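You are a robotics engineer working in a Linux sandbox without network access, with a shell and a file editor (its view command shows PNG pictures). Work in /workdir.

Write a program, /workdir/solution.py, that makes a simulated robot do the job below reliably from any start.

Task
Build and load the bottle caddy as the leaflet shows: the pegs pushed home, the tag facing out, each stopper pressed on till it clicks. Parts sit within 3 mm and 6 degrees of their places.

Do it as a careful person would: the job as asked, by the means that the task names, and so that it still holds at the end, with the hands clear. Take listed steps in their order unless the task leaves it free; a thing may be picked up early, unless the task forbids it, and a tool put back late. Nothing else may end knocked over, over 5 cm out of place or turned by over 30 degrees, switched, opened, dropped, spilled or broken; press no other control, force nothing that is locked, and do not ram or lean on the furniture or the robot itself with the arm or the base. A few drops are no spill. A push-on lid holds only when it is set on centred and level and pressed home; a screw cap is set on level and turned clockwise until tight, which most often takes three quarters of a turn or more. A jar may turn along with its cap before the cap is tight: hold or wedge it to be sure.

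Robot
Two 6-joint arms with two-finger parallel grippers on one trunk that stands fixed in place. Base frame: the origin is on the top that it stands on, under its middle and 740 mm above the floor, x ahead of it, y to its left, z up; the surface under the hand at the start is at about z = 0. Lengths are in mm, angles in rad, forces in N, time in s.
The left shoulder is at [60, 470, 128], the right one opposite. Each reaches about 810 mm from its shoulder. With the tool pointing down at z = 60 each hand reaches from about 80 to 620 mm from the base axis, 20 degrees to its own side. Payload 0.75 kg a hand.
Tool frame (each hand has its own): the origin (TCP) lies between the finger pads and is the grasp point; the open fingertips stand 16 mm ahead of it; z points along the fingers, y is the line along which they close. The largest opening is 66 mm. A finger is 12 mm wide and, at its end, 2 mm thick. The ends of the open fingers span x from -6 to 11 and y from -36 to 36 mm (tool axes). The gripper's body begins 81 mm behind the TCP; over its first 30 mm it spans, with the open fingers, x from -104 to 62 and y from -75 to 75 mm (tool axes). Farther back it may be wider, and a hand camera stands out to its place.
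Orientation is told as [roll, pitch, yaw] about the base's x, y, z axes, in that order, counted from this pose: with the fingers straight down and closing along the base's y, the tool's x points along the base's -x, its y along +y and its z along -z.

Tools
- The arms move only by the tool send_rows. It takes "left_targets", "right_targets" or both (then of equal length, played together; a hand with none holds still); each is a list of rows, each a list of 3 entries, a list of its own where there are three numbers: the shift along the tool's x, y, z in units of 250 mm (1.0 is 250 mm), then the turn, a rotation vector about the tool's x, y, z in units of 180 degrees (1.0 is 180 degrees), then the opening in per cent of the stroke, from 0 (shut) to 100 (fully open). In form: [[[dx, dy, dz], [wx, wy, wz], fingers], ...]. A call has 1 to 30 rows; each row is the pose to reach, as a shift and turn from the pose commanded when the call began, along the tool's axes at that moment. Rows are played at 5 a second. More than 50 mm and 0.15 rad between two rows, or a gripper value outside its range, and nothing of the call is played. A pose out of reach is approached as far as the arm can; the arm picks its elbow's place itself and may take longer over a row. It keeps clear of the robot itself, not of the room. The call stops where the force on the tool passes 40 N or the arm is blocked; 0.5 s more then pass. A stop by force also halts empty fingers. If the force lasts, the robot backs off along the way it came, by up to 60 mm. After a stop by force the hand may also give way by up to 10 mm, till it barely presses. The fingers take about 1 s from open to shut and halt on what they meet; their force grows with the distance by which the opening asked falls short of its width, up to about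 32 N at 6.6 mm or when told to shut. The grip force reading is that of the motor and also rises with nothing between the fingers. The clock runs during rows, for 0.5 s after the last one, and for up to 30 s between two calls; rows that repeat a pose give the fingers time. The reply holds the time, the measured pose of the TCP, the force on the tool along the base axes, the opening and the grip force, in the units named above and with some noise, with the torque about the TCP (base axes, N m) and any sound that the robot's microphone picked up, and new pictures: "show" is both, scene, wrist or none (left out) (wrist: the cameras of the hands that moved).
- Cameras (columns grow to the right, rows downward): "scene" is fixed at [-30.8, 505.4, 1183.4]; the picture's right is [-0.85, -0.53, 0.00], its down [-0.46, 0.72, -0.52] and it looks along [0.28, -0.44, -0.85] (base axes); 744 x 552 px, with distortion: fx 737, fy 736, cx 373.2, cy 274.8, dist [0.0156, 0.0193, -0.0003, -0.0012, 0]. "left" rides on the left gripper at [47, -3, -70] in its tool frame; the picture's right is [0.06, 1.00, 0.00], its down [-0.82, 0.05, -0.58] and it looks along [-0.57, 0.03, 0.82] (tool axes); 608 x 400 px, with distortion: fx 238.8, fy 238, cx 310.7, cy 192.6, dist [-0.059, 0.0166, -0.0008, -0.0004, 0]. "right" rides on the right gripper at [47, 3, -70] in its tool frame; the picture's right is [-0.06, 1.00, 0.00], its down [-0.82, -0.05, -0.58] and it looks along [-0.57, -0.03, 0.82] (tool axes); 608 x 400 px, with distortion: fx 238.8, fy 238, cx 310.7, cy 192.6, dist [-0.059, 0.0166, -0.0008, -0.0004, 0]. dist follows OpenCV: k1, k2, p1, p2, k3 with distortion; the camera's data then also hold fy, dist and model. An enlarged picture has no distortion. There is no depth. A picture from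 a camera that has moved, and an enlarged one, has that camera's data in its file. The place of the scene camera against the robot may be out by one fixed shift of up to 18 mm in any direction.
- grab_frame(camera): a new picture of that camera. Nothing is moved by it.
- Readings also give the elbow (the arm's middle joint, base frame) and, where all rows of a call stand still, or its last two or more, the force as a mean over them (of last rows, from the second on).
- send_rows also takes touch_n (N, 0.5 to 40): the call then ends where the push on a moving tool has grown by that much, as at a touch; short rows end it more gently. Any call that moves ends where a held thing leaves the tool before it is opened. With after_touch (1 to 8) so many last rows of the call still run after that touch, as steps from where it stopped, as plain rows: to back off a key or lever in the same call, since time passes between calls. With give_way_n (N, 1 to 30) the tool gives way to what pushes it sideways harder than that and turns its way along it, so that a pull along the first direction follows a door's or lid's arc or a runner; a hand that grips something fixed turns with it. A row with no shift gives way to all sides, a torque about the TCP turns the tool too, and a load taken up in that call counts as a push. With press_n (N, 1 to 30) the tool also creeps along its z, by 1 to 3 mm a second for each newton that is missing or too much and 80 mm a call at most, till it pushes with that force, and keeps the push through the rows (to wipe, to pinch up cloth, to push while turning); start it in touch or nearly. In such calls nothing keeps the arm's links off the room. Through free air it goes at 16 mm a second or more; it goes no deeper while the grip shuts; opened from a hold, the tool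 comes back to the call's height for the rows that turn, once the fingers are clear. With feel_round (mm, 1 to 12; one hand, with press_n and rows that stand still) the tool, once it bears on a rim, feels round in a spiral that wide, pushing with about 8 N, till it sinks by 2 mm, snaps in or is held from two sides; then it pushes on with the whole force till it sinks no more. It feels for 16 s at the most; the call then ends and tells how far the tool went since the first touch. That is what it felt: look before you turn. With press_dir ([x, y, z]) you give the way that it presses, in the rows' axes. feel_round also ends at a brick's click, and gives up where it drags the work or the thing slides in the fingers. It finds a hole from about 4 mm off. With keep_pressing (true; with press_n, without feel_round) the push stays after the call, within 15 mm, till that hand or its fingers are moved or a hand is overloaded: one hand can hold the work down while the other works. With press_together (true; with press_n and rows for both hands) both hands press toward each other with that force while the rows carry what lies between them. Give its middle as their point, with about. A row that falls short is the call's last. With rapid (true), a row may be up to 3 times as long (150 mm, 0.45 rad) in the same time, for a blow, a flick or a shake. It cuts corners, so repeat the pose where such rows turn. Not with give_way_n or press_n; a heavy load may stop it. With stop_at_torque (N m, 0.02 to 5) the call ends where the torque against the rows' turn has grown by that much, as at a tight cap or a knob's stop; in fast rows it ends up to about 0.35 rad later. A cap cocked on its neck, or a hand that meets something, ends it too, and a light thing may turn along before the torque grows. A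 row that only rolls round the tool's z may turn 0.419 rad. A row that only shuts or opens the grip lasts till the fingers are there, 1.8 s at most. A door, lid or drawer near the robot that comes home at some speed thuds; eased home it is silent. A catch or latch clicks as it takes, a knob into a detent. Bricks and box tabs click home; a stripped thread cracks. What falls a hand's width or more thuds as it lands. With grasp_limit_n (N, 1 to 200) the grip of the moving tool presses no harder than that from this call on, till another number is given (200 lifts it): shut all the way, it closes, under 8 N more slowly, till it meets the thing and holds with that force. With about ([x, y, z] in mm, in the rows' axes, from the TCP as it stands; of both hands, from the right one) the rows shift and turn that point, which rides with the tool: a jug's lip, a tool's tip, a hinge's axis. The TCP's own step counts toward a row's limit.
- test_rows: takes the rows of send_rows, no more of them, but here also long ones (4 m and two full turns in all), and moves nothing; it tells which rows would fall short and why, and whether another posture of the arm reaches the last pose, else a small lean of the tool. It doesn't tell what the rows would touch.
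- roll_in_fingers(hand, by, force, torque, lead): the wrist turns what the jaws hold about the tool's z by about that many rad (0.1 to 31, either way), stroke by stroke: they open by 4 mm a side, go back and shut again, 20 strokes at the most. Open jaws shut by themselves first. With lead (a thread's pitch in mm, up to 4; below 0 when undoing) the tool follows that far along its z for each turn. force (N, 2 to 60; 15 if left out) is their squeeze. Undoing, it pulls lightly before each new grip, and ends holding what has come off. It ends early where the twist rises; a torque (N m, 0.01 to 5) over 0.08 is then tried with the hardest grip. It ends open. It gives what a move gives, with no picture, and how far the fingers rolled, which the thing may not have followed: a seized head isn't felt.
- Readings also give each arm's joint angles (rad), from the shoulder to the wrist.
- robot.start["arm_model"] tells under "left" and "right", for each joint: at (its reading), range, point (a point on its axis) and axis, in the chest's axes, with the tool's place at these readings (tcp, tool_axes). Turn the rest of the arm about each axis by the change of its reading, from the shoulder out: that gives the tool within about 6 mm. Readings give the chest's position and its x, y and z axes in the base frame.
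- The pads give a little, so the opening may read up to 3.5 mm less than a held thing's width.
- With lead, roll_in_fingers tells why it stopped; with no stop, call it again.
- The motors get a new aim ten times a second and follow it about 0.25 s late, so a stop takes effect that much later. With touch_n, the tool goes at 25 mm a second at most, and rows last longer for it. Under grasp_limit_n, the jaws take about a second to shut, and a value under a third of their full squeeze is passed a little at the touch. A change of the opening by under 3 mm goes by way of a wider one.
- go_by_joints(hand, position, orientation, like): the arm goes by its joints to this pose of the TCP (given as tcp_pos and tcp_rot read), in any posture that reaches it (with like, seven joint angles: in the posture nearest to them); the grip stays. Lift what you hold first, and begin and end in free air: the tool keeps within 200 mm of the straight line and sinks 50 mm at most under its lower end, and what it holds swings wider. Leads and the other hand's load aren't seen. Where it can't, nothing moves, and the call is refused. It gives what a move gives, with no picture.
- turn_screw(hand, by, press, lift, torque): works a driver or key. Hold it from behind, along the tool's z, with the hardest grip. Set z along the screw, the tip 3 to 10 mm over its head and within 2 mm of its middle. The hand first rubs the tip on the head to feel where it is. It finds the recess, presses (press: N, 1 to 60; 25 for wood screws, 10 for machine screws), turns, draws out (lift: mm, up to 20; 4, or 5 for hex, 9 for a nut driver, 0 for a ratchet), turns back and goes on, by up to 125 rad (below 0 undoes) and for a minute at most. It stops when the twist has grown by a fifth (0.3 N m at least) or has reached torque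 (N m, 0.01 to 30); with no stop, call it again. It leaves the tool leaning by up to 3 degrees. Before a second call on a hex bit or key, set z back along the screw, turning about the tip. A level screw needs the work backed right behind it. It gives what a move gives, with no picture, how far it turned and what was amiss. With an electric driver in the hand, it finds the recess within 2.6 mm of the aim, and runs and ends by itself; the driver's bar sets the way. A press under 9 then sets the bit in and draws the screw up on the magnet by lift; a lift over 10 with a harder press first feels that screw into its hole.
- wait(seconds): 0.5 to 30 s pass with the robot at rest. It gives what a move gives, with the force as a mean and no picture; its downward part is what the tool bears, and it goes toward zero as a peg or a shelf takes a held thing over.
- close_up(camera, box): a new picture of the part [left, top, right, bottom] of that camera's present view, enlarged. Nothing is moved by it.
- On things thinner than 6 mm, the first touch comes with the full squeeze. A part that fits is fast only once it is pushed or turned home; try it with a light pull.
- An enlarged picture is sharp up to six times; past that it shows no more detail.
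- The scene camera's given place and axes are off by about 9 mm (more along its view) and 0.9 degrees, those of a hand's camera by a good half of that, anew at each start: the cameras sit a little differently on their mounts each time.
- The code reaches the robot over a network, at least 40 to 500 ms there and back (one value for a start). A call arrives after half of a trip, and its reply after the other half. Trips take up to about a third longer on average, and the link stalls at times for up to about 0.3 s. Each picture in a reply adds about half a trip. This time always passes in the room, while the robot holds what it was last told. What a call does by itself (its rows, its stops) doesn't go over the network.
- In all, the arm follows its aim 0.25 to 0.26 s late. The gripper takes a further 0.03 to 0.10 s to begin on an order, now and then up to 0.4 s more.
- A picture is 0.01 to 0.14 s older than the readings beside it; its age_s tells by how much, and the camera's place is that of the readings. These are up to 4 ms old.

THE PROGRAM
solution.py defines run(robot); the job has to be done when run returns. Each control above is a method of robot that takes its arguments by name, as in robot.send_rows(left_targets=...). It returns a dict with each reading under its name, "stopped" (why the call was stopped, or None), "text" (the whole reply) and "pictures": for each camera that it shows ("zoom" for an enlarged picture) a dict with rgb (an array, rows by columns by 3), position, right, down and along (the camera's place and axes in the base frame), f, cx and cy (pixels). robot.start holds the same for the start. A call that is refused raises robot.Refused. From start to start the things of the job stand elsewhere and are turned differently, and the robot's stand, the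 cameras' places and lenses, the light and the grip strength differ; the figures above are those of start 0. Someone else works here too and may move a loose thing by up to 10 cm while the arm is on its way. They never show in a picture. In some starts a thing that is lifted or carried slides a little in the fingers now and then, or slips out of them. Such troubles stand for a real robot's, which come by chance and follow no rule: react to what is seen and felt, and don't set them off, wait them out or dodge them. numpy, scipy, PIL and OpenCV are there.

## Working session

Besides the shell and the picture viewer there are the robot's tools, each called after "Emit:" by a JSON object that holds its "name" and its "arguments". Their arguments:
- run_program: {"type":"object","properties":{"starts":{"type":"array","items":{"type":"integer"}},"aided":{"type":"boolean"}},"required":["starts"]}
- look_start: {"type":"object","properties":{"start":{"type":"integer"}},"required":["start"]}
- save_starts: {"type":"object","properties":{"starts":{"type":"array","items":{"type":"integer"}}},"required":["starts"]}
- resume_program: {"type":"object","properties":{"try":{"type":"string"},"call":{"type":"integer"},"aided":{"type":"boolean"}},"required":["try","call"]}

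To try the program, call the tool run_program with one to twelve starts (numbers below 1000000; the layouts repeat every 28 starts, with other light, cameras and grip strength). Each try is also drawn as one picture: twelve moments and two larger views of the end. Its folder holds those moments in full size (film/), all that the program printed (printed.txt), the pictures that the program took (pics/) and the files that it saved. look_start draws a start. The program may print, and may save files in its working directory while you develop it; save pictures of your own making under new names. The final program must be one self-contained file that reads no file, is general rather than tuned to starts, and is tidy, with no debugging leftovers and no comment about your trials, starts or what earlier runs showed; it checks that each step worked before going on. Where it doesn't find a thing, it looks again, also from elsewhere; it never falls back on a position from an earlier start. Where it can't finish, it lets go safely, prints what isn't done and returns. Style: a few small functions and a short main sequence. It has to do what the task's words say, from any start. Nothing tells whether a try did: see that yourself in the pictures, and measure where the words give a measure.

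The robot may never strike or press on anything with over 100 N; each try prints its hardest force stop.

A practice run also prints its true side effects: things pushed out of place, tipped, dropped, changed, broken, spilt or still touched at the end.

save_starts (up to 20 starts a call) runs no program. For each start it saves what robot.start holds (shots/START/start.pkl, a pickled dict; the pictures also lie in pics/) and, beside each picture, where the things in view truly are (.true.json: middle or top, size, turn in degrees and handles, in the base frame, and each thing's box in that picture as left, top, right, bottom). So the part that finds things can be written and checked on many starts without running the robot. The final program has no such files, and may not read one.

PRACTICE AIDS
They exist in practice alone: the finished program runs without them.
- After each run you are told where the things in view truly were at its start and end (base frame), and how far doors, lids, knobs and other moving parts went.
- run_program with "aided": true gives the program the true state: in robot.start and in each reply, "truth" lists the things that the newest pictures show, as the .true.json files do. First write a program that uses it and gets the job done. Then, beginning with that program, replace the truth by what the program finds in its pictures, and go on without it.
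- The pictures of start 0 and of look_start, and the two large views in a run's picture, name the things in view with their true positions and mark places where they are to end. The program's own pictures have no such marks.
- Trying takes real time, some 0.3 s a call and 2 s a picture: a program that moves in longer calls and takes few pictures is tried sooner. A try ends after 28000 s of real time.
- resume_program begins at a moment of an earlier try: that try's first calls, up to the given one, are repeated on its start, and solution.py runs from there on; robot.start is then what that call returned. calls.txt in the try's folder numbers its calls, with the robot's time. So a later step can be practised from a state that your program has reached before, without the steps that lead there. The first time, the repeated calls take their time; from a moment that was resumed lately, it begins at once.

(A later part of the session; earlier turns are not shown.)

```bash
cd /workdir && cat src/c_vision.py src/d_kinematics.py src/e_world.py; cat build.sh brief.sh
```

```text
# ---------------------------------------------------------------- fitting shapes to pictures

def tint(rgb):
    """Colour measures in which shading counts for little."""
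    return np.log(rgb + 12.0) @ np.array([[0.12, 0.12, 0.12], [0.7, 0, -0.7], [0.5, -1.0, 0.5]]).T


class View:
    """An undistorted picture, the camera's pose and the part that the fingers leave free."""

    def __init__(self, picture, camera=None):
        self.rgb = np.ascontiguousarray(picture["rgb"], np.uint8)
        self.f, self.centre = picture["f"], np.array([picture["cx"], picture["cy"]], float)
        if picture.get("dist") is not None:
            lens, plain = (np.array([[self.f, 0, self.centre[0]], [0, fy, self.centre[1]], [0, 0, 1]])
                           for fy in (picture["fy"], self.f))
            maps = cv2.initUndistortRectifyMap(lens, np.array(picture["dist"], float), None, plain,
                                               self.rgb.shape[1::-1], cv2.CV_32FC1)
            self.rgb = cv2.remap(self.rgb, *maps, cv2.INTER_CUBIC, borderMode=cv2.BORDER_REPLICATE)
        self.told = shift(*picture["position"])
        axes = np.array([picture["right"], picture["down"], picture["along"]], float)
        self.told[:3, :3] = Rotation.from_matrix(axes.T).as_matrix()
        self.camera, self.pose = camera, self.told
        self.soft = cv2.GaussianBlur(self.rgb.astype(np.float32), (0, 0), 0.7)
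        self.free = np.zeros(self.rgb.shape[:2], np.uint8)
        self.free[3:-3, 3:-3] = 1
        self.votes = None

    def recalled(self):
        """Put the camera, in thought, where it was for this view."""
        arm = self.camera.parent
        if arm is not None:
            arm.note_pose(self.told @ inverse(arm.mount))
        self.pose = self.camera.pose
        return self

    def project(self, points):
        local = apply(inverse(self.pose), points)
        return self.centre + self.f * local[..., :2] / np.maximum(local[..., 2:], 1e-3)

    def rays(self, pixels):
        flat = (np.asarray(pixels, float) - self.centre) / self.f
        return np.concatenate([flat, np.ones_like(flat[..., :1])], -1) @ self.pose[:3, :3].T

    def at_height(self, pixels, z):
        rays = self.rays(pixels)
        return self.pose[:3, 3] + rays * (z - self.pose[2, 3]) / np.minimum(rays[..., 2:], -1e-6)

    def shows(self, pixels):
        column, row = np.clip(pixels, 0, np.array(self.free.shape[::-1]) - 1).astype(int).T
        return self.free[row, column].T > 0

    def sample(self, pixels):
        return cv2.remap(self.soft, pixels.astype(np.float32), None, cv2.INTER_LINEAR, borderMode=cv2.BORDER_REPLICATE)

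    def cast(self, pixels, things):
        """Depth and colour that the given things would show at these pixels."""
        return cast_things(things, self.pose[:3, 3], self.rays(pixels))


def visible_edges(view, thing, others):
    """The thing's edge points in view: places, pixels, normals and the change of tint across each."""
    local, along = thing.shape.edges(apply(inverse(thing.pose), view.pose[:3, 3]))
    points, sharp = apply(thing.pose, local), np.arange(len(local)) < thing.shape.sharp
    pixels = view.project(points)
    depth = apply(inverse(view.pose), points)[:, 2]
    tangent = view.project(apply(thing.pose, local + along)) - pixels
    keep = np.flatnonzero(view.shows(pixels) & (depth > 15) & (norm(tangent, axis=1) * depth > 0.25 * view.f))
    things = [thing] + [other for other in others if other is not thing]
    keep = keep[view.cast(pixels[keep], things)[0] > depth[keep] - 0.3]
    normals = unit(tangent[keep]) @ np.array([[0, 1], [-1, 0]])
    (far_a, colour_a), (far_b, colour_b) = (view.cast(pixels[keep] + side * normals, things) for side in (-0.5, 0.5))
    real = (colour_a != colour_b) | sharp[keep] | (np.maximum(far_a, far_b) > depth[keep] + 8)
    change = tint(COLOURS[colour_b]) - tint(COLOURS[colour_a])
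    return points[keep][real], pixels[keep][real], normals[real], change[real]


def edge_candidates(view, pixels, normals, change, reach):
    """Along each normal, the offsets of the picture's likeliest edges and how well each suits."""
    steps = np.arange(-reach - 2, reach + 3)
    spots = pixels[:, None] + steps[:, None] * normals[:, None]
    line = view.sample(spots)
    slope = norm(line[:, 2:] - line[:, :-2], axis=2)
    before, here, after = slope[:, :-2], slope[:, 1:-1], slope[:, 2:]
    offsets = steps[2:-2] + np.clip((after - before) / (2 * np.maximum(2 * here - before - after, 1e-6)), -0.5, 0.5)
    tints = tint(line)
    seen = tints[:, 4:] - tints[:, :-4]
    size = norm(change, axis=1)[:, None]
    agree = np.einsum("nsk,nk->ns", seen, unit(change))
    coloured = np.clip(agree / (0.5 * size + 1e-6), 0, 1) * np.clip(agree / (norm(seen, axis=2) + 1e-6), 0, 1) ** 2
    shaded = 0.5 * np.clip(abs(seen[..., 0]) / 0.05 - 0.25, 0, 1) / (1 + (norm(seen[..., 1:], axis=2) / 0.25) ** 4)
    plain = 0.25 * np.clip(norm(seen, axis=2) / 0.1 - 0.3, 0, 1) * (agree > -0.5 * norm(seen, axis=2))
    scores = np.max([coloured, plain, shaded * np.exp(-(size / 0.15) ** 2)], axis=0)
    scores *= (here >= before) * (here > after) * view.shows(spots[:, 2:-2])
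    best = np.argsort(-scores, axis=1)[:, :4]
    return np.take_along_axis(offsets, best, 1), np.take_along_axis(scores, best, 1)


def edge_slopes(view, points, normals, pose):
    """How far each edge pixel moves along its normal with a twist of the pose."""
    local = apply(inverse(view.pose), points)
    pull = np.c_[normals, -(normals * local[:, :2]).sum(1) / local[:, 2]] * view.f / local[:, 2:]
    pull = pull @ view.pose[:3, :3].T @ pose[:3, :3]
    return np.c_[pull, np.cross(apply(inverse(pose), points), pull)]


def best_twist(slopes, offsets, scores, so_far, reach):
    """The twist, in units of its doubt, that brings most edges onto a candidate; each edge's support and miss."""
    spread = np.sqrt((slopes ** 2).mean(0)) + 1e-9
    twists = np.random.default_rng(0).normal(size=(24 if reach > 6 else 1, 6)) * np.minimum(1, reach / 3 / spread)
    twists[0] = 0
    for blur in np.geomspace(max(reach / 3, 1), 0.7, 10):
        misses = offsets - (twists @ slopes.T)[..., None]
        likely = scores * np.exp(-0.5 * (misses / blur) ** 2)
        total = likely.sum(2) + 1e-9
        weight = total / (total + 0.15) / (2 * blur ** 2)
        normal = (slopes.T * weight[:, None]) @ slopes + np.eye(6)
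        aims = (likely * offsets).sum(2) / total
        merit = np.log(total + 0.15).sum(1) - 2 * ((twists + so_far) ** 2).sum(1)
        order = np.argsort(-merit)[:max(1, int(0.8 * len(twists)))]
        twists = np.linalg.solve(normal, ((weight * aims) @ slopes - so_far)[..., None])[order, :, 0]
    return twists[0], total[order[0]], aims[order[0]] - slopes @ twists[0]


class Match:
    """Where a view shows a thing that lies within a spread of twists; share is how much of its outline was found."""

    def __init__(self, view, thing, others, spread, edges=visible_edges):
        self.share, self.count = 0.0, 0
        self.found = Thing(thing.name, thing.shape, thing.pose)
        others = [other for other in others if other is not thing]
        so_far, reach = np.zeros(6), None
        for last in (False, False, False, True):
            points, pixels, normals, change = edges(view, self.found, others)
            if change.any(1).sum() < 8:
                return
            slopes = edge_slopes(view, points, normals, self.found.pose)
            reach = reach or int(np.clip(2.5 * norm(slopes @ spread) / len(slopes) ** 0.5 + 2, 4, 60))
            offsets, scores = edge_candidates(view, pixels, normals, change, reach)
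            twist, support, misses = best_twist(slopes @ spread, offsets, scores, so_far, reach)
            so_far += twist
            self.found.correct(spread @ twist)
            if last or reach <= 3:
                break
            reach = max(3, reach // 4)
        self.share, self.count = float((support[change.any(1)] > 0.12).mean()), int(change.any(1).sum())
        self.surprise = norm(so_far)
        noise = 0.3 ** 2 + (0.15 * norm(slopes[:, :3], axis=1)) ** 2
        weights, glare = support / (support + 0.15) / noise / max(4, len(slopes) / 24), np.sign(change[:, 0])
        slopes_net = slopes - np.outer(glare, (weights * glare) @ slopes / (weights @ glare ** 2 + 0.6 / noise.mean()))
        self.weight = (slopes_net.T * weights) @ slopes
        self.pull = (slopes_net.T * weights) @ misses


# ---------------------------------------------------------------- the arms' geometry and free paths

UPPER_ARM, CRANK, FOREARM, HAND = np.hypot(300, 60), np.arctan2(60, 300), 300.0, 199.7
LOWEST = np.array([-2.6, -1.3, 0.45, -2.6, 0.25, -2.95])
HIGHEST = np.array([2.6, 1.17, 2.9, 2.6, 2.13, 2.95])
STROKE = 66.0


def chain(joints):
    """The frames of the six joints and of the tool, seen from the shoulder, for one posture or many."""
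    joints = np.asarray(joints, float)
    frame, frames = np.eye(4), []
    for k, (a, b, length, bend) in enumerate([(0, 1, 0, 0), (2, 0, UPPER_ARM, CRANK), (2, 0, FOREARM, -CRANK),
                                              (0, 1, 0, 0), (2, 0, 0, 0), (0, 1, HAND, 0)]):
        spin = np.tile(np.eye(4), joints.shape[:-1] + (1, 1))
        spin[..., a, a] = spin[..., b, b] = np.cos(joints[..., k] + bend)
        spin[..., b, a] = np.sin(joints[..., k] + bend)
        spin[..., a, b] = -spin[..., b, a]
        frames.append(frame @ spin)
        frame = frames[-1] @ shift(z=length)
    return frames + [frame]


def posture(tool):
    """Joint angles for one tool pose or many; a pose out of reach gives angles out of range."""
    wrist = tool[..., :3, 3] - HAND * tool[..., :3, 2]
    far = np.clip(norm(wrist, axis=-1), 20, UPPER_ARM + FOREARM - 1e-6)
    waist = np.arctan2(wrist[..., 1], wrist[..., 0])
    slope = np.arctan2(norm(wrist[..., :2], axis=-1), wrist[..., 2])
    upper = slope - np.arccos((UPPER_ARM ** 2 + far ** 2 - FOREARM ** 2) / (2 * UPPER_ARM * far)) - CRANK
    lower = slope + np.arccos((FOREARM ** 2 + far ** 2 - UPPER_ARM ** 2) / (2 * FOREARM * far))
    joints = np.stack([waist, upper, lower - upper] + [0 * waist] * 3, -1)
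    rest = np.swapaxes(chain(joints)[2], -1, -2)[..., :3, :3] @ tool[..., :3, :3]
    joints[..., 3] = np.arctan2(rest[..., 1, 2], rest[..., 0, 2])
    joints[..., 4] = np.arccos(np.clip(rest[..., 2, 2], -1, 1))
    joints[..., 5] = np.arctan2(rest[..., 2, 1], -rest[..., 2, 0])
    return joints


def joint_effects(joints, point):
    """Columns of the shift of a point and the turn of the tool for a turn of each joint."""
    frames = chain(joints)
    axes = np.array([frame[:3, k] for frame, k in zip(frames, (2, 1, 1, 2, 1, 2))])
    return np.c_[np.cross(axes, point - np.array(frames)[:6, :3, 3]), axes].T


def joint_room(joints):
    return np.minimum(joints - LOWEST, HIGHEST - joints).min(-1)


def hand_balls(opening):
    """Balls (x, y, z, radius) that cover the fingers, rail, cameras and wrist."""
    finger = [(0, 1, 14, 2), (6, 1, 14, 2), (-1, 3, 7, 3.5), (6, 3, 7, 3.5), (-3, 5, -1, 5), (7, 5, -1, 5),
              (-5, 8, -12, 7), (9, 8, -12, 7), (-8, 12, -26, 10), (11, 12, -26, 10),
              (-14, 18, -48, 16), (15, 18, -48, 16), (0, 20, -68, 20)]
    balls = [(x, side * (y + opening / 2), z, r) for x, y, z, r in finger for side in (1, -1)]
    balls += [(x, y, -93, 16) for x in (-18, 12) for y in (-62, -37, -12, 12, 37, 62)]
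    balls += [(50, 0, -78, 17), (-86, 0, -117, 28), (-50, 0, -125, 24), (-10, 0, -120, 30),
              (0, 0, -155, 38), (0, 0, -200, 36)]
    return np.array(balls, float)


def shape_balls(shape):
    """Balls that roughly fill a shape that is carried."""
    balls = list(np.insert(shape.points[::len(shape.points) // 70 + 1], 3, 0.5, axis=1))
    if len(shape.profile):
        radii, heights = shape.profile[:, :2].T
        zs = np.linspace(heights[0] + radii[2], heights[-1] - radii[-2], 8)
        balls += [(0, 0, z, r) for z, r in zip(zs, np.interp(zs, heights, radii))]
        balls += [(0.8 * radii[2] * np.cos(a), 0.8 * radii[2] * np.sin(a), heights[0] + radii[2] / 5, radii[2] / 4)
                  for a in np.arange(10) * np.pi / 5]
    return np.array(balls)


def gaps(thing, points):
    """Distance from points to a thing."""
    local = apply(inverse(thing.pose), points)
    shape = thing.shape
    outside = np.maximum(shape.bounds[0] - local, local - shape.bounds[1])
    gap = norm(np.maximum(outside, 0), axis=-1)
    near = gap < 80
    local = local[near]
    outside = np.maximum(shape.boxes[:, 0] - local[:, None], local[:, None] - shape.boxes[:, 1])
    parts = norm(np.maximum(outside, 0), axis=-1) + np.minimum(outside.max(-1), 0)
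    if len(shape.profile):
        z = np.linspace(shape.profile[0, 1] + 0.3, shape.profile[-1, 1] - 0.3, 16)
        wide = norm(local[:, :2], axis=1)[:, None] - np.interp(z, shape.profile[:, 1], shape.profile[:, 0])
        parts = np.c_[parts, np.hypot(np.maximum(wide, 0), local[:, 2:] - z)]
    gap[near] = parts.min(1)
    return gap


# ---------------------------------------------------------------- what is believed to be where

ADRIFT = (100, 100, 0.2, 0.1, 0.1, 40)
NUDGED = (4, 4, 0, 0, 0, 3)
SHOVED = (15, 15, 0, 0, 0, 10)


class World:
    """A Kalman filter over the poses of the things and the errors of arms and cameras."""

    def __init__(self):
        self.frames, self.cover = [], np.zeros((0, 0))
        self.room, self.overhead = Thing("room", ROOM, shift(640)), None
        self.things = [self.room, Thing("post", POST, np.eye(4)), Thing("pole", POLE, shift(z=60) @ turn(y=-18 * DEG)),
                       Thing("foot", FOOT, shift(60, 470)), Thing("foot", FOOT, shift(60, -470))]

    def all(self, *shapes):
        return [thing for thing in self.things if thing.shape in shapes]

    def family(self, thing):
        return [thing] + [other for other in self.things if other.parent is thing]

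    def slots(self, frame):
        if frame not in self.frames:
            self.frames.append(frame)
            self.cover = np.pad(self.cover, (0, 6))
        return slice(6 * self.frames.index(frame), 6 * self.frames.index(frame) + 6)

    def loosen(self, frame, doubt, axes=None, keep=1.0):
        """Keep a share of the frame's error and add a new doubt to it."""
        slots, spread = self.slots(frame), frame.spread(doubt, axes)
        self.cover[slots] *= keep
        self.cover[:, slots] *= keep
        self.cover[slots, slots] += spread @ spread.T
        return frame

    def place(self, thing, local, doubt, parent=None, axes=None):
        """Begin afresh with a thing's pose."""
        thing.local, thing.parent = local, parent
        if thing not in self.things:
            self.things.append(thing)
        return self.loosen(thing, doubt, axes, keep=0)

    def sway(self, frame):
        """How the frame moves with each of the errors."""
        sway = np.zeros((6, len(self.cover))) if frame.parent is None else self.sway(frame.parent)
        if frame in self.frames:
            sway[:, self.slots(frame)] += frame.effects()
        return sway

    def seen_sway(self, view, thing):
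        return adjoint(inverse(thing.pose)) @ (self.sway(thing) - self.sway(view.camera))

    def match(self, view, thing, doubt=0, axes=None, **options):
        sway, extra = self.seen_sway(view, thing), thing.spread(doubt, axes)
        scale = np.repeat([1, 50], 3)
        sizes, ways = np.linalg.eigh((2 * sway @ self.cover @ sway.T + extra @ extra.T) * np.outer(scale, scale))
        return Match(view, thing, self.things, ways * np.sqrt(sizes + 1e-3) / scale[:, None], **options)

    def learn(self, view, thing, match):
        """Correct all poses by what a match shows."""
        sway = self.seen_sway(view, thing)
        gain = self.cover @ sway.T @ np.linalg.inv(np.eye(6) + match.weight @ sway @ self.cover @ sway.T)
        errors = gain @ (match.weight @ to_twist(inverse(thing.pose) @ match.found.pose) + match.pull)
        self.cover -= gain @ match.weight @ sway @ self.cover
        self.cover = (self.cover + self.cover.T) / 2
        for frame, error in zip(self.frames, errors.reshape(-1, 6)):
            frame.correct(error)
        view.pose = view.camera.pose

    def observe(self, view, thing, *doubts, axes=None):
        """Learn from a view of a thing that may have moved by one of the doubts; tells whether it was seen."""
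        best = None
        for doubt in doubts or [0]:
            match = self.match(view, thing, doubt, axes)
            if match.count >= 14 and match.surprise < 4 and match.share > (best[0].share + 0.1 if best else 0.6):
                best = match, doubt
                if match.share > 0.86:
                    break
        if best:
            self.learn(view, self.loosen(thing, best[1], axes), best[0])
        return best is not None
#!/bin/bash
# build.sh [dev main]: solution.py from src (and a practice main, if given)
cd /workdir; cat src/*.py > solution.py
if [ -n "$1" ]; then sed -n '/^#DEV/,$p' dev/base.py >> solution.py; cat "$@" >> solution.py; fi
python3 -m py_compile solution.py
#!/bin/bash
for d in "$@"; do echo "## $d"; grep -E "^(==|RESULT|TROUBLE|SHIFT|PUT|MOVED|PRESS|LOOK)|NOT SEEN|EXTRA" $d/log.txt | sed 's/rel \[.*\] *EXTRA/EXTRA/' | cut -c1-130 | awk '{k=$0; gsub(/[-0-9. ]/,"",k); if(k!=p)print; p=k}'; done
```

```bash
cd /workdir && cat src/f_arm.py src/g_look.py
```

```text
# ---------------------------------------------------------------- an arm and its camera

FINGER_OUTLINE = np.array([(17.9, 23.9, -33.7), (8.1, 1.5, 16), (8.1, -0.1, 15.9), (-2, -0.1, 16), (-20.1, 4.95, -34)])
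FINGER_HULLS = [[(8.5, -0.5, 16.5), (8.5, 2, 16.5), (-2.5, -0.5, 16.5), (-27, 5, -50), (-27, 30, -50),
                 (22, 4, -45), (21, 30, -45)],
                [(x, y, z) for x, z in ((24, -40), (30, -44), (33, -52), (30, -68), (-27, -50), (-20, -70))
                 for y in (4, 31)]]
SLACK = np.array([3.5, 12, 4, 2.5, 2.5, 2.5]) / 1000
STIFFNESS = np.array([70, 280, 320, 90, 140, 30]) * 1000
STRIDE = np.array([34, 34, 26, 16, 16, 9])
PAD = shift(3, 0, 11)
DROOP = np.array([0, -15, -11, 0, 0, 0]) / 1000


def finger_points(points, width, side):
    return np.add(points, (0, width / 2, 0)) * (1, side, 1)


class Linkage(Frame):
    """The tool as seen from the shoulder; its errors are those of the joints' readings."""

    def __init__(self, parent):
        super().__init__(np.eye(4), parent)
        self.joints, self.offsets = np.zeros(6), np.zeros(6)

    def effects(self):
        return adjoint(self.parent.pose) @ joint_effects(self.joints + self.offsets, np.zeros(3))

    def correct(self, error):
        self.offsets = self.offsets + error
        self.local = chain(self.joints + self.offsets)[6]

    def spread(self, doubt, axes=None):
        return np.diag(doubt) * DEG


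class Arm(Frame):
    """One arm; its pose is that of the tool."""

    def __init__(self, robot, side, world):
        self.robot, self.side, self.world, self.partner = robot, side, world, None
        self.shoulder = shift(60, 470 if side == "left" else -470, 128)
        self.base = world.loosen(Frame(self.shoulder), (1, 1, 1.5, 0.25, 0.25, 0))
        super().__init__(np.eye(4), world.loosen(Linkage(self.base), (1, 0.5, 0.4, 2.2, 1.8, 2.2)))
        self.note(robot.start)
        self.aim, self.sense, self.sag = self.joints, np.zeros(6), np.zeros(6)
        self.opening, self.touching, self.anchored, self.heard = STROKE, False, False, []
        self.lens = View(robot.start["pictures"][side])
        self.mount = inverse(self.read) @ self.lens.told
        self.camera = world.loosen(Frame(self.mount, self), (5, 4, 7, 0.5, 0.5, 0.5), self.pose @ self.mount)

    @property
    def joints(self):
        return self.parent.joints

    @property
    def load(self):
        return next((thing for thing in self.world.things if thing.parent is self), None)

    @property
    def halted(self):
        return bool(self.reply["stopped"]) or "out of reach" in self.reply["text"]

    def note(self, reply):
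        read = shift(*reply[self.side + "_tcp_pos"])
        read[:3, :3] = Rotation.from_euler("xyz", reply[self.side + "_tcp_rot"]).as_matrix() @ DOWN[:3, :3]
        self.reply, self.width = reply, reply[self.side + "_gripper_width"]
        self.note_pose(read)

    def note_pose(self, read):
        """Take a new reading; what was learnt of the arm's error at the old posture fades."""
        joints = posture(inverse(self.shoulder) @ read)
        keep = np.exp(-norm(joints - self.joints))
        self.read, self.parent.joints = read, joints
        self.parent.correct(0)
        self.local = from_twist(keep * to_twist(self.local))
        self.world.loosen(self, np.repeat([0.6, 0.22], 3) * np.sqrt(1 - keep ** 2), keep=keep)

    def call(self, control, **arguments):
        reply = control(**arguments)
        self.note(reply)
        self.partner.note(reply)
        self.heard += re.findall(r"\b(snap|pop)\b", reply["text"])
        return reply

    def view(self, picture):
        view = View(picture, self.camera).recalled()
        for hull, side in itertools.product(FINGER_HULLS, (1, -1)):
            corners = view.project(apply(self.pose, finger_points(hull, self.width, side)))
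            cv2.fillConvexPoly(view.free, cv2.convexHull(np.clip(corners, -3e4, 3e4).astype(np.int32)), 0)
        self.partner.mask(view)
        return view

    def mask(self, view):
        """Mark what this arm hides in another camera's view."""
        centres, radii = self.balls(self.joints)
        centres = centres - view.pose[:3, 3]
        rows, columns = view.free.shape
        rays = unit(view.rays(np.dstack(np.meshgrid(np.arange(2, columns, 4), np.arange(2, rows, 4)))))
        hidden = (rays @ centres.T > np.sqrt(abs((centres ** 2).sum(1) - (1.1 * radii + 3) ** 2))).any(2)
        view.free *= cv2.resize(1 - hidden.astype(np.uint8), (columns, rows), interpolation=cv2.INTER_NEAREST)

    def zoom(self, points, margin):
        """An enlarged view of the points with so many mm around them."""
        local = apply(inverse(self.camera.pose), points)
        flat = local[:, :2] / np.maximum(local[:, 2:], 20)
        pixels = self.lens.centre + self.lens.f * flat / (1 + 0.045 * (flat ** 2).sum(1, keepdims=True))
        size = np.array(self.lens.free.shape[::-1])
        low, high = np.clip([pixels.min(0), pixels.max(0)], 0, size)
        half = size / 2 * np.clip(((high - low + 2 * margin * self.lens.f / local[:, 2].mean()) / size).max(), 0.17, 1)
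        middle = np.clip((low + high) / 2, half, size - half)
        box = np.round(np.r_[middle - half, middle + half]).astype(int).tolist()
        return self.view(self.robot.close_up(camera=self.side, box=box)["pictures"]["zoom"])

    def finger_edges(self, view, fingers, others):
        line = np.concatenate([np.linspace(a, b, int(norm(b - a)) + 2, endpoint=False)
                               for a, b in zip(FINGER_OUTLINE, FINGER_OUTLINE[1:])])
        parts = []
        for side in (1, -1):
            points = apply(fingers.pose, finger_points(line, self.width, side))
            pixels = view.project(points)
            parts.append((points[:-1], pixels[:-1], unit(np.diff(pixels, axis=0)) @ [[0, side], [-side, 0]]))
        points, pixels, normals = (np.concatenate(column) for column in zip(*parts))
        keep = view.shows(pixels)
        return points[keep], pixels[keep], normals[keep], np.tile([0.4, 0, 0], (keep.sum(), 1))

    def find_fingers(self, pictures):
        """Learn how the camera sits on the hand from the dark outline that all these pictures share."""
        grey = np.percentile([picture["rgb"].max(2) for picture in pictures], 60, axis=0)
        view = self.view({**pictures[-1], "rgb": np.dstack([grey] * 3)})
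        fingers = Thing("fingers", None, np.eye(4), self)
        view.free[3:-3, 3:-3] = 1
        match = self.world.match(view, fingers, edges=self.finger_edges)
        if match.share > 0.6:
            self.world.learn(view, fingers, match)

    def postures(self, tools):
        return posture(inverse(self.base.pose) @ tools @ inverse(self.local)) - self.parent.offsets

    def balls(self, joints, opening=None, load=None):
        """Centres and radii of the balls that cover the arm and its load, a (shape, grip) pair."""
        frames = [self.base.pose @ frame for frame in chain(joints + self.parent.offsets)]
        links = [(frames[6], hand_balls(self.width if opening is None else opening)),
                 (frames[2], np.array([(0, 0, z, 38.0) for z in range(0, 280, 45)])),
                 (frames[1], np.array([(-z / 6, 0, z, 42.0) for z in range(170, 290, 55)]))]
        if load is not None:
            links.append((frames[6] @ load[1], shape_balls(load[0])))
        centres = [ball[:, :3] @ np.swapaxes(frame[..., :3, :3], -1, -2) + frame[..., None, :3, 3]
                   for frame, ball in links]
        return np.concatenate(centres, -2), np.concatenate([ball[:, 3] for _, ball in links])

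    def room(self, joints, opening=None, load=None, ignore=(), partner=True):
        """For each posture, the least gap between the arm and the things."""
        centres, radii = self.balls(joints, opening, load)
        gap = np.min([gaps(thing, centres) for thing in self.world.things
                      if thing.parent is not self and thing not in ignore], axis=0)
        if partner:
            theirs, sizes = self.partner.balls(self.partner.joints)
            gap = np.minimum(gap, (norm(centres[..., None, :] - theirs[12:], axis=-1) - sizes[12:]).min(-1) - 12)
        return (gap - radii).min(-1)

    def route(self, goal):
        """A path of postures to the goal that keeps clear of everything."""
        load = self.load and (self.load.shape, self.load.local)
        opening = max(self.width, self.opening)
        start_room, goal_room = self.room(np.array([self.joints, goal]), opening, load)

        def rated(vias):
            stops = [self.joints, *vias, goal]
            path = np.concatenate([np.linspace(a, b, int(norm((b - a) * STRIDE)) + 2) for a, b in zip(stops, stops[1:])])
            wanted = np.minimum(start_room + 3 * norm((path - path[0]) * STRIDE, axis=1),
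                                goal_room + 3 * norm((path - goal) * STRIDE, axis=1))
            lack = np.maximum(np.minimum(35, wanted - 3) - self.room(path, opening, load), 0)
            return lack.max() + lack.mean(), vias

        best = rated([])
        for attempt in range(300):
            if best[0] < 1 + attempt / 50:
                break
            if attempt < 30 or attempt % 4 == 0 or not len(best[1]):
                vias = [self.raised(end, min(attempt / 20, 1.5)) for end in (self.joints, goal)]
                vias = vias if attempt % 3 else [np.mean(vias, axis=0)]
            else:
                change = CHANCE.normal(size=np.shape(best[1])) * CHANCE.uniform(0, 2.5, (len(best[1]), 1)) / STRIDE
                vias = np.clip(best[1] + change, LOWEST, HIGHEST)
            best = cheapest([best, rated(vias)])
        if best[0] > 22:
            raise Trouble(f"the {self.side} arm finds no free way")
        return [*best[1], goal]

    @staticmethod
    def raised(joints, boldness):
        tool = chain(joints)[6]
        lifted = shift(z=max(0, CHANCE.uniform(70, 250 + 60 * boldness) - tool[2, 3])) @ tool
        for inward in np.arange(0, 0.7, 0.05):
            via = posture(shift(*-inward * tool[:2, 3]) @ lifted)
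            if joint_room(via) > 0 and abs(via[5] - joints[5]) < 2:
                break
        return np.clip(via + boldness * CHANCE.normal(size=6) * 0.2, LOWEST, HIGHEST)

    def anchor(self):
        """Make the robot's commanded pose equal to the aim that is kept here, as it is not after a halt."""
        tool = shift(z=9) @ self.read
        with suppress(self.robot.Refused):
            self.call(self.robot.go_by_joints, hand=self.side, position=tool[:3, 3].tolist(),
                      orientation=Rotation.from_matrix((tool @ DOWN)[:3, :3]).as_euler("xyz").tolist(),
                      like=list(self.reply[self.side + "_joint angles"]))
            self.aim, self.sense, self.anchored = posture(inverse(self.shoulder) @ tool), np.zeros(6), not self.halted

    def give_up_aim(self):
        self.aim, self.sense, self.anchored = self.joints, np.zeros(6), False

    def row(self, origin, aim):
        """Take on a new aim; the row that leads there in a call that began at the origin."""
        self.sense, self.aim = np.clip(self.sense + (aim - self.aim) / SLACK, -1, 1), aim
        twist = to_twist(inverse(chain(origin)[6]) @ chain(aim)[6])
        return [(twist[:3] / 250).tolist(), (twist[3:] / np.pi).tolist(), 100 * self.opening / STROKE]

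    def play(self, stops, pace=1.0, rest=0, **options):
        """Send the aim through the postures; returns the reply."""
        path, before = [], self.joints
        for a, b in zip([self.aim] + list(stops), stops):
            poses = chain(np.linspace(a, b, 9))[6]
            steps = np.array([to_twist(inverse(p) @ q) for p, q in zip(poses, poses[1:])])
            size = 8 * max(norm(steps[:, :3], axis=1).max() / 48, norm(steps[:, 3:], axis=1).max() / 0.145)
            path += list(np.linspace(a, b, int(size / pace) + 2)[1:])
        path += path[-1:] * rest
        while path:
            origin, rows = self.aim, []
            while path and len(rows) < 30 and (not rows or norm(rows[-1][1]) < 0.9):
                rows.append(self.row(origin, path.pop(0)))
            reply = self.call(self.robot.send_rows, **{self.side + "_targets": rows}, **options)
            if self.halted:
                self.give_up_aim()
                return reply
        if not self.touching:
            trust = min(1, 0.4 + 10 * norm(self.joints - before))
            self.sag = self.sag + trust * (self.aim - self.joints - SLACK * self.sense - self.sag)
        return reply

    def travel(self, tool, pace=1.0):
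        """Go to a tool pose by a free way, and come to rest."""
        goal = self.postures(tool)
        if joint_room(goal) < -0.15:
            raise Trouble(f"the {self.side} arm can't reach there")
        if not self.anchored:
            self.anchor()
        reply = self.play([stop + DROOP for stop in self.route(goal)], pace, rest=1)
        if abs(self.joints - goal).max() > 0.15:
            raise Trouble(f"the {self.side} arm was held up on its way: {reply['stopped']}")

    def glide(self, tool, speed=80, **options):
        """Go to a tool pose in a straight line, at so many mm a second."""
        twist = to_twist(inverse(self.pose) @ tool)
        count = int(5 * max(norm(twist[:3]), 200 * norm(twist[3:])) / speed) + 1
        return self.follow([self.pose @ from_twist(twist * (k + 1) / count) for k in range(count)], **options)

    def follow(self, tools, **options):
        """Go through tool poses, five a second, making up for the joints' sag and slack."""
        line = self.postures(np.array([self.pose] + tools))
        if joint_room(line[1:]).min() < min(-0.12, joint_room(line[0])) or abs(np.diff(line, axis=0)).max() > 1:
            raise Trouble(f"the {self.side} arm can't reach there")
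        sense, stops = self.sense, []
        for before, joints in zip(line, line[1:]):
            sense = np.clip(sense + (joints - before) / 0.003, -1, 1)
            stops.append(joints + self.sag + SLACK * sense)
        return self.play(stops, **options)

    @contextmanager
    def in_touch(self):
        """Keep the allowance for sag as it is, so that what the hand meets isn't taken for sag."""
        self.touching = True
        try:
            yield
        finally:
            self.touching = False

    def onward(self, tool, way, step, blocked=0.0):
        """The aim a step on along way and nearer to the line through a tool pose; a blocked step adds 3 N instead."""
        miss = (0.5 - 0.3 * blocked) * self.miss(tool, PAD[:3, 3])
        miss[:3] += way * (step * (1 - blocked) - miss[:3] @ way)
        effects = joint_effects(self.joints, apply(self.parent.local, PAD[:3, 3]))
        return self.aim + np.linalg.solve(effects, miss) + 3 * blocked * way @ effects[:3] / STIFFNESS

    def miss(self, tool, point):
        """The shift of a point, given in the tool's axes, and the turn that are left to reach a tool pose."""
        return np.r_[apply(tool, point) - apply(self.pose, point), to_twist(tool @ inverse(self.pose))[3:]]

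    def settle(self, tool, allowed, axes=None, point=(0, 0, 0), tries=6):
        """Nudge the arm till the point is within so many mm and degrees along the axes; the shoulder is spared."""
        axes = (tool if axes is None else axes)[:3, :3]
        scale = np.kron(np.eye(2), axes.T) / (allowed * np.repeat([1, DEG], 3))[:, None]
        for attempt in range(tries + 1):
            miss = scale @ self.miss(tool, point)
            if abs(miss).max() < 1 or attempt == tries:
                return abs(miss).max()
            effects = scale @ joint_effects(self.joints + self.parent.offsets, apply(self.parent.local, point))
            step = np.linalg.solve(effects.T @ effects + np.diag([15, 120, 20, 40, 40, 15]) ** 2, effects.T @ miss)
            sense = np.clip(self.sense + step / 0.002, -1, 1)
            self.play([self.aim + 0.8 * step + SLACK * (sense - self.sense)])

    def open(self, width, **options):
        self.opening = float(np.clip(width, 0, STROKE))
        return self.play([self.aim], **options)


# ---------------------------------------------------------------- choosing where to look from and how to grip

SIGHT_LINE = shift(47, 0, -70) @ turn(y=-10 * DEG)
HOVER = 70.0


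def aiming(eye, spot, roll):
    """The tool pose that shows a spot in the part of the picture which the fingers leave free."""
    along = unit(np.subtract(spot, eye))
    lean = turn(*unit(np.cross(-UP, along)) * np.arccos(-along[2]))
    return shift(*eye) @ lean @ turn(z=roll) @ DOWN @ inverse(SIGHT_LINE)


def park(arm):
    home = arm.shoulder @ shift(230, 0, 200) @ DOWN
    if norm((home - arm.pose)[:3, 3]) > 50:
        arm.travel(home)


def strain(arm, tools, opening=None, ignore=(), partner=False, least=2.0):
    """How awkward each tool pose is; without end if it is out of reach or too near to something."""
    joints = arm.postures(tools)
    spare = joint_room(joints)
    cost = np.full(spare.shape, np.inf)
    if (spare > 0).any():
        room = arm.room(joints[spare > 0], opening, ignore=ignore, partner=partner) - least
        cost[spare > 0] = np.where(room > 0, np.exp(-abs(room) / 6) + np.exp(-spare[spare > 0] / 0.2), np.inf)
    return cost


def view_from_aside(arm, points, wanted=None, distance=300, steepness=0.25):
    """Bring the camera to where it sees the points freely, if possible along one of the wanted directions."""
    spot = np.mean(points, axis=0)
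    ways = unit(CHANCE.normal(size=(900, 3)))
    ways = ways[ways[:, 2] > steepness]
    eyes = spot + ways * distance * CHANCE.uniform(0.85, 1.3, (len(ways), 1))
    rolls = np.arctan2(-ways[:, 1], -ways[:, 0]) + CHANCE.normal(size=len(ways)) * ways[:, 2] ** 4 * 2
    tools = np.array([aiming(eye, spot, roll) for eye, roll in zip(eyes, rolls)])
    cost = strain(arm, tools, partner=True, least=25) + 0.15 * norm(arm.postures(tools) - arm.joints, axis=1)
    if wanted is not None:
        cost += 6 * (1 - (ways @ np.transpose(wanted)).max(1))
    centres, radii = arm.partner.balls(arm.partner.joints)
    best = np.argsort(cost)[:30]
    for k in best:
        rays = points - eyes[k]
        nearest = eyes[k] + np.clip((centres - eyes[k]) @ rays.T / (rays ** 2).sum(1), 0, 1)[..., None] * rays
        hidden = (norm(nearest - centres[:, None], axis=2) < radii[:, None] + 3).any(0)
        for thing in arm.world.things:
            if gaps(thing, points).min() > 3:
                hidden |= thing.shape.cast(apply(inverse(thing.pose), eyes[k]), rays @ thing.pose[:3, :3])[0] < 1
        cost[k] += 8 * hidden.mean()
    if not np.isfinite(cost.min()):
        raise Trouble(f"the {arm.side} camera can't get a view")
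    arm.travel(tools[best[np.argmin(cost[best])]])
    if arm.opening < STROKE and not arm.load:
        arm.open(STROKE)


def survey(arm):
    """Pictures of the arm's half of the table from high above."""
    side, pictures = np.sign(arm.shoulder[1, 3]), []
    for eye, spot, roll in (((300, 470, 410), (300, 500), -90), ((320, 330, 410), (320, 320), -90),
                            ((280, 230, 420), (280, 150), -90), ((280, 130, 410), (290, 0), -90),
                            ((170, 150, 410), (140, 150), 0), ((200, 260, 430), (320, 170), 0),
                            ((290, 130, 420), (500, 190), 10)):
        tool = aiming(np.multiply(eye, (1, side, 1)), (spot[0], side * spot[1], 0), side * roll * DEG)
        pictures.append(arm.play([arm.postures(tool)], rest=2, show="wrist")["pictures"][arm.side])
    park(arm)
    return pictures
```

```bash
cd /workdir && cat src/j_handle.py src/k_fit.py
```

```text
# ---------------------------------------------------------------- taking, watching, pressing and letting go

CREPT, SLID, SWUNG = (1, 0.3, 1, 0.6, 1.5, 0.4), (5, 0.5, 5, 2, 7, 1), (14, 1, 14, 4, 22, 2)
ROUND = range(0, 360, 30)


def grips_at(spots, leans, yaws=(0,), frame=np.eye(4)):
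    """Costs and tool poses that bring the pads to these (x, z) spots, at leans and yaws in degrees."""
    grips = [((min(abs(lean), 180 - lean) / 35) ** 2,
              frame @ turn(z=yaw * DEG) @ shift(x, 0, z) @ turn(y=lean * DEG) @ turn(z=flip))
             for (x, z), lean, yaw, flip in itertools.product(spots, leans, yaws, (0, np.pi))]
    return np.array([cost for cost, _ in grips]), np.array([grip for _, grip in grips]) @ DOWN @ inverse(PAD)


def look_at(arm, thing):
    """Measure a thing that stands on the table; one that is gone is looked for."""
    if not arm.world.observe(arm.zoom(thing.corners, 20), thing, 0, NUDGED, SHOVED):
        look_for(arm, thing)
        raise Trouble(f"the {thing.name} was not where it had been")


def take(arm, thing, grip, width, lift):
    """Look at the thing from close by, grip it and lift it."""
    park(arm.partner)
    arm.travel(thing.pose @ grip @ shift(z=-HOVER))
    arm.open(width + 44)
    look_at(arm, thing)
    arm.opening = width + 18
    arm.glide(thing.pose @ grip @ shift(z=-32), 60)
    arm.glide(thing.pose @ grip, 30)
    with arm.in_touch():
        arm.settle(thing.pose @ grip, (1.6, 1.2, 1.6, 1.2, 2, 1.2), tries=3)
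        if arm.open(0)["stopped"] or not width - 3 < arm.width < width + 2.5:
            arm.open(width + 18)
            arm.glide(arm.pose @ shift(z=-HOVER), 60)
            raise Trouble(f"the fingers missed the {thing.name}")
    held = inverse(arm.pose) @ thing.pose
    arm.world.place(thing, shift(y=-(held @ grip)[1, 3]) @ held, (1.2, 0.8, 1.2, 1, 1, 1), arm, arm.pose @ PAD)
    if lift:
        arm.glide(shift(z=lift) @ arm.pose, 40)
        check_load(arm, arm.zoom(thing.corners, 8))


def check_load(holder, view):
    """Learn from a view how the held thing sits in the fingers; tells whether it was seen."""
    return holder.world.observe(view, holder.load, CREPT, SLID, SWUNG, axes=holder.pose @ PAD)


def watch(holder, base, points, margin=25, both=False):
    """Measure the held thing against the one that it goes into, with the other hand's camera or with both."""
    thing, base_seen, thing_seen = holder.load, False, False
    if holder.width < 1:
        raise Trouble(f"the {thing.name} has slipped out")
    for arm in (holder.partner, holder):
        if both or not (base_seen and thing_seen):
            view = arm.zoom(points, margin)
            base_seen |= holder.world.observe(view, base, *([0] if base_seen else [NUDGED, SHOVED]))
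            thing_seen |= holder.world.observe(view, thing) if thing_seen else check_load(holder, view)
    if not (base_seen and thing_seen):
        raise Trouble(f"the {thing.name} isn't seen at the {base.name}")


def let_go(arm, parent=None, back=40):
    """Open the fingers and draw them back; the thing then belongs to the parent."""
    thing = arm.load
    local = thing.pose if parent is None else inverse(parent.pose) @ thing.pose
    with arm.in_touch():
        arm.open(arm.width + 10, rest=2)
    arm.world.place(thing, local, (1.5, 1.5, 1.5, 1, 1, 2), parent)
    arm.glide(arm.pose @ shift(z=-back), 50)


def best_poke(arm, spot, way):
    """The cost, arm and tool pose with which the shut fingertips best press along way on a spot."""
    _, grips = grips_at([(0, 0)], range(0, 61, 15), ROUND, shift(*spot))
    grips = grips @ shift(z=-5)
    aligned = grips[:, :3, 2] @ way
    costs = 4 * (1 - aligned) + sum(strain(arm, shift(*-out * way) @ grips, 4, least=0) for out in (9, 45))
    costs[(aligned < -0.3) | (joint_room(arm.postures(shift(*25 * way) @ grips)) < -0.1)] = np.inf
    return costs.min(), arm, grips[costs.argmin()]


def fingertips_to(arm, caddy, tool, way):
    """Bring the shut fingertips close before a tool pose, which like way is given in the caddy's frame."""
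    arm.opening = 4
    arm.travel(caddy.pose @ shift(*-45 * way) @ tool)
    arm.world.observe(arm.zoom(caddy.corners, 20), caddy, 0, NUDGED)
    arm.glide(caddy.pose @ shift(*-10 * way) @ tool, 35)
    arm.settle(caddy.pose @ shift(*-8 * way) @ tool, (1.5, 1.5, 2, 3, 3, 3), point=PAD[:3, 3], tries=3)


def move_together(aims, rows):
    """Move the aims of one arm or both in one call, and rest."""
    targets = {arm.side + "_targets": [arm.row(origin, aim) for origin in [arm.aim]
                                       for aim in [*np.linspace(origin, goal, rows + 1)[1:], goal, goal]]
               for arm, goal in aims.items()}
    first = next(iter(aims))
    first.call(first.robot.send_rows, **targets)
    for arm in aims if first.halted else ():
        arm.give_up_aim()


def push(pushes, most, beyond=7, done=lambda: False):
    """Each arm presses along its way to beyond a tool pose, or till done, or till so many newtons; then it eases."""
    def way_left():
        return np.array([arm.miss(tool, PAD[:3, 3])[:3] @ way for arm, tool, way in pushes])

    left, blocked = [way_left()] * 3, np.zeros(len(pushes))
    for count in range(25):
        move_together({arm: arm.onward(tool, way, 3, share) for (arm, tool, way), share in zip(pushes, blocked)}, 1)
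        left.append(way_left())
        blocked = np.clip(1 - (left[-2] - left[-1]) / 2, 0, 1)
        force = np.mean([-way @ arm.reply.get(arm.side + "_mean force", -40 * way) for arm, _, way in pushes])
        stalled = count > 3 and (left[-3] - left[-1]).sum() < 1.5
        if done() or pushes[0][0].halted or force > most + 6 * (not stalled) or left[-1].mean() < -beyond:
            break
    move_together({arm: arm.postures(shift(*way) @ arm.pose) + arm.sag for arm, _, way in pushes}, 5)


# ---------------------------------------------------------------- fitting each kind of part

def wiggle(rows, period=8):
    """Shares of the way done, each with a growing swing from side to side."""
    share = np.arange(1, rows + 1) / rows
    return zip(share, np.sin(2 * np.pi * share * rows / period) * np.minimum(1, 0.3 + 1.5 * share))


def sides_of(frame, ways):
    return unit(np.array(ways, float)) @ frame.pose[:3, :3].T


def slot_in(arm, board, caddy, seat):
    """Set a board into its grooves, first one lower corner and then the other, and work it down."""
    half, depth = board.shape.bounds[1, 0], 77.8 if board.shape is HANDLE else 51.7
    first = -1 if inverse(board.local)[0, 3] > 0 else 1
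    corners, tilt = [(first * half, 0, 0), (-first * half, 0, 0)], 3.8 * DEG

    def tool(sink, lean=0.0, out=0.0, aside=0.0, swing=0.0):
        corner = shift(first * (half + out), aside, depth - sink) @ turn(z=swing / half / 2) @ turn(y=first * lean)
        return caddy.pose @ seat @ corner @ shift(-first * half) @ inverse(board.local)

    def sunk():
        return depth - apply(inverse(caddy.pose @ seat) @ board.pose, corners)[:, 2]

    def start_corner():
        if sunk().max() > -2:
            with arm.in_touch():
                arm.glide(shift(z=sunk().max() + 6) @ arm.pose, 30)
        arm.glide(tool(-5, tilt, -1.2), 25)
        arm.settle(tool(-3, tilt, -1.2), (1.1, 0.7, 1.5, 1, 1, 0.6), board.pose, apply(board.local, corners[0]))
        return [tool(-2 + 7.5 * share, tilt, -1.2, 2.5 * swing) for share, swing in wiggle(16)]

    def other_corner():
        with arm.in_touch():
            arm.glide(tool(5.5, tilt, 0.5), 15)
            arm.settle(tool(6, tilt, 0.8), (1.1, 0.7, 1.5, 1, 1, 1), board.pose, apply(board.local, corners[1]), 3)
        return [tool(7 + 3 * share, tilt * (1 - 0.6 * share), 1.5, 0, 2.5 * swing) for share, swing in wiggle(16)]

    ways = [(0.6 * i, j, 0.9) for i in (1, -1) for j in (1, -1)]
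    view_from_aside(arm.partner, board.corners - 30 * UP, sides_of(board, ways), 280)
    watch(arm, caddy, np.r_[board.corners, caddy.corners])
    for attempt in range(10):
        path = start_corner() if sunk()[0] < 2 or attempt % 4 == 0 else other_corner()
        with arm.in_touch():
            arm.follow(path)
        watch(arm, caddy, np.r_[board.corners, caddy.corners])
        if sunk().min() > 2:
            break
    else:
        raise Trouble(f"the {board.name} doesn't find its grooves")
    lag, home = 0.0, tool(depth)
    with arm.in_touch():
        for _ in range(25):
            start = sunk().mean()
            if start > depth - 2:
                return
            step = min(10, depth + 1 - start)
            arm.play([arm.onward(home, -UP, step)], pace=0.1)
            lag = max(0, 0.7 * lag + start + step - sunk().mean())
            if lag > 6:
                start = sunk().mean()
                arm.follow([tool(start + 4 * share, 0, 2 * np.sin(5 * np.pi * share), 2.5 * swing)
                            for share, swing in wiggle(24, 6)])
                watch(arm, caddy, np.r_[board.corners, caddy.corners])
                lag, home = 0.0, tool(depth)


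def insert_peg(arm, peg, caddy, seat):
    """Line the pin up with its hole and push it in till the caddy would slide along."""
    def tool(out, aside=0.0, up=0.0):
        return caddy.pose @ seat @ shift(up, aside, -out) @ inverse(peg.local)

    def left_out():
        watch(arm, caddy, np.r_[peg.corners, points], 35, both=True)
        return -(inverse(caddy.pose @ seat) @ peg.pose)[2, 3]

    points = apply(caddy.pose @ seat, np.outer((5, -15, -35), UP))
    outward = np.sign(seat[0, 3]) * 0.3
    view_from_aside(arm.partner, points, sides_of(caddy, [(outward, 1, 0.5), (outward, -1, 0.5)]), 280)
    for attempt in range(5):
        left_out()
        arm.glide(tool(32), 30)
        left_out()
        arm.settle(tool(29), (0.7, 0.7, 2, 1.5, 1.5, 4), peg.pose, apply(peg.local, (0, 0, 34)))
        with arm.in_touch():
            arm.follow([tool(27 - 9 * share, attempt * swing, attempt * np.sin(3 * np.pi * share))
                        for share, swing in wiggle(6 + 18 * bool(attempt), 6)])
            if left_out() < 22.5:
                break
            arm.glide(arm.pose @ peg.local @ shift(z=-12) @ inverse(peg.local), 30)
    else:
        raise Trouble("the peg doesn't find its hole")
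    for _ in range(3):
        push([(arm, tool(6), (caddy.pose @ seat)[:3, 2])], most=26, beyond=0)
        if left_out() < 11:
            break


def slide_tag(arm, tag, caddy, seat):
    """Lay the tag's lower edge against the wall above its holder, and slide it down."""
    def tool(high, inward=0.0, aside=0.0):
        return caddy.pose @ seat @ shift(aside, inward, high) @ turn(x=1.5 * DEG) @ inverse(tag.local)

    def place():
        watch(arm, caddy, np.r_[tag.corners, apply(caddy.pose @ seat, [(0, 0, 0)])], 45, both=True)
        return (inverse(caddy.pose @ seat) @ tag.pose)[:3, 3]

    ways = [(0.6 * i, j, 0.8) for i in (1, -1) for j in (1, -1)]
    view_from_aside(arm.partner, tag.corners - 40 * UP, sides_of(tag, ways), 260)
    for attempt in range(5):
        place()
        arm.glide(tool(42, -5), 30)
        arm.glide(tool(31, -3), 25)
        arm.settle(tool(29, -2.5), (0.6, 1.5, 2, 1, 1, 1), tag.pose, tag.local[:3, 3])
        with arm.in_touch():
            arm.glide(tool(28, 1.5), 10)
            arm.follow([tool(26 - 8 * share, 1.5, (1.5 + 0.7 * attempt) * swing) for share, swing in wiggle(16)])
            _, inward, high = place()
            if high < 21.5 and inward > -3:
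                arm.glide(shift(z=3 - high) @ arm.pose, 20)
                return
            arm.glide(shift(z=15) @ arm.pose, 30)
    raise Trouble("the tag doesn't find its holder")


def lower_bottle(arm, bottle, caddy, seat):
    """Lower the bottle into the middle of its compartment."""
    def tool(high):
        return caddy.pose @ seat @ shift(z=high) @ inverse(bottle.local)

    ways = [(0.5 * i, np.sign(seat[1, 3]), 0.8) for i in (1, 0, -1)]
    view_from_aside(arm.partner, apply(caddy.pose @ seat, np.outer((90, 130, 170, 220), UP)), sides_of(caddy, ways), 330)
    for high in (90, 84, 35, 6, 4):
        watch(arm, caddy, np.r_[bottle.corners, caddy.corners])
        if high < 10 and (bottle.pose - caddy.pose @ seat)[2, 3] > 45:
            raise Trouble("the bottle doesn't go in")
        arm.glide(tool(high), 30)
        arm.settle(tool(high), (1, 1, 3, 1, 1, 8), caddy.pose, bottle.local[:3, 3], 3)
    with arm.in_touch():
        arm.glide(tool(-1.5), 15)


def press_stopper(arm, stopper, caddy, seat):
    """Set the stopper on its bottle's mouth and press till it clicks."""
    bottle = bottle_under(arm.world, caddy.pose @ seat)
    neck = apply(bottle.pose, np.outer((130, 175, 195, 225), UP))

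    def tool(high):
        return stopper_seat(arm.world, caddy.pose @ seat) @ shift(z=high) @ inverse(stopper.local)

    view_from_aside(arm.partner, neck, None, 250)
    for high in (45, 17):
        view = arm.zoom(np.r_[bottle.corners, caddy.corners], 10)
        arm.world.observe(view, caddy)
        arm.world.observe(view, bottle, (1, 1, 0, 0, 0, 0))
        view = arm.partner.zoom(neck, 40)
        if not (arm.world.observe(view, bottle, 0, NUDGED) and check_load(arm, view)):
            raise Trouble("the stopper isn't seen at the bottle")
        arm.glide(tool(high), 30)
    arm.settle(tool(14), (0.9, 0.9, 2, 1.2, 1.2, 5), caddy.pose, stopper.local[:3, 3])
    with arm.in_touch():
        arm.glide(tool(4), 15)
    push([(arm, tool(0), -UP)], most=29, done=partial(clicked, arm))


def clicked(arm):
    return arm.heard[-1:] == ["snap"]


def bottle_under(world, seat):
    return min(world.all(*BOTTLES.values()), key=lambda bottle: norm((bottle.pose - seat)[:2, 3]))


def stopper_seat(world, seat):
    """The seat, moved onto the mouth of the bottle that stands there."""
    return shift(*(apply(bottle_under(world, seat).pose, 178 * UP) - seat[:3, 3])[:2]) @ seat
```

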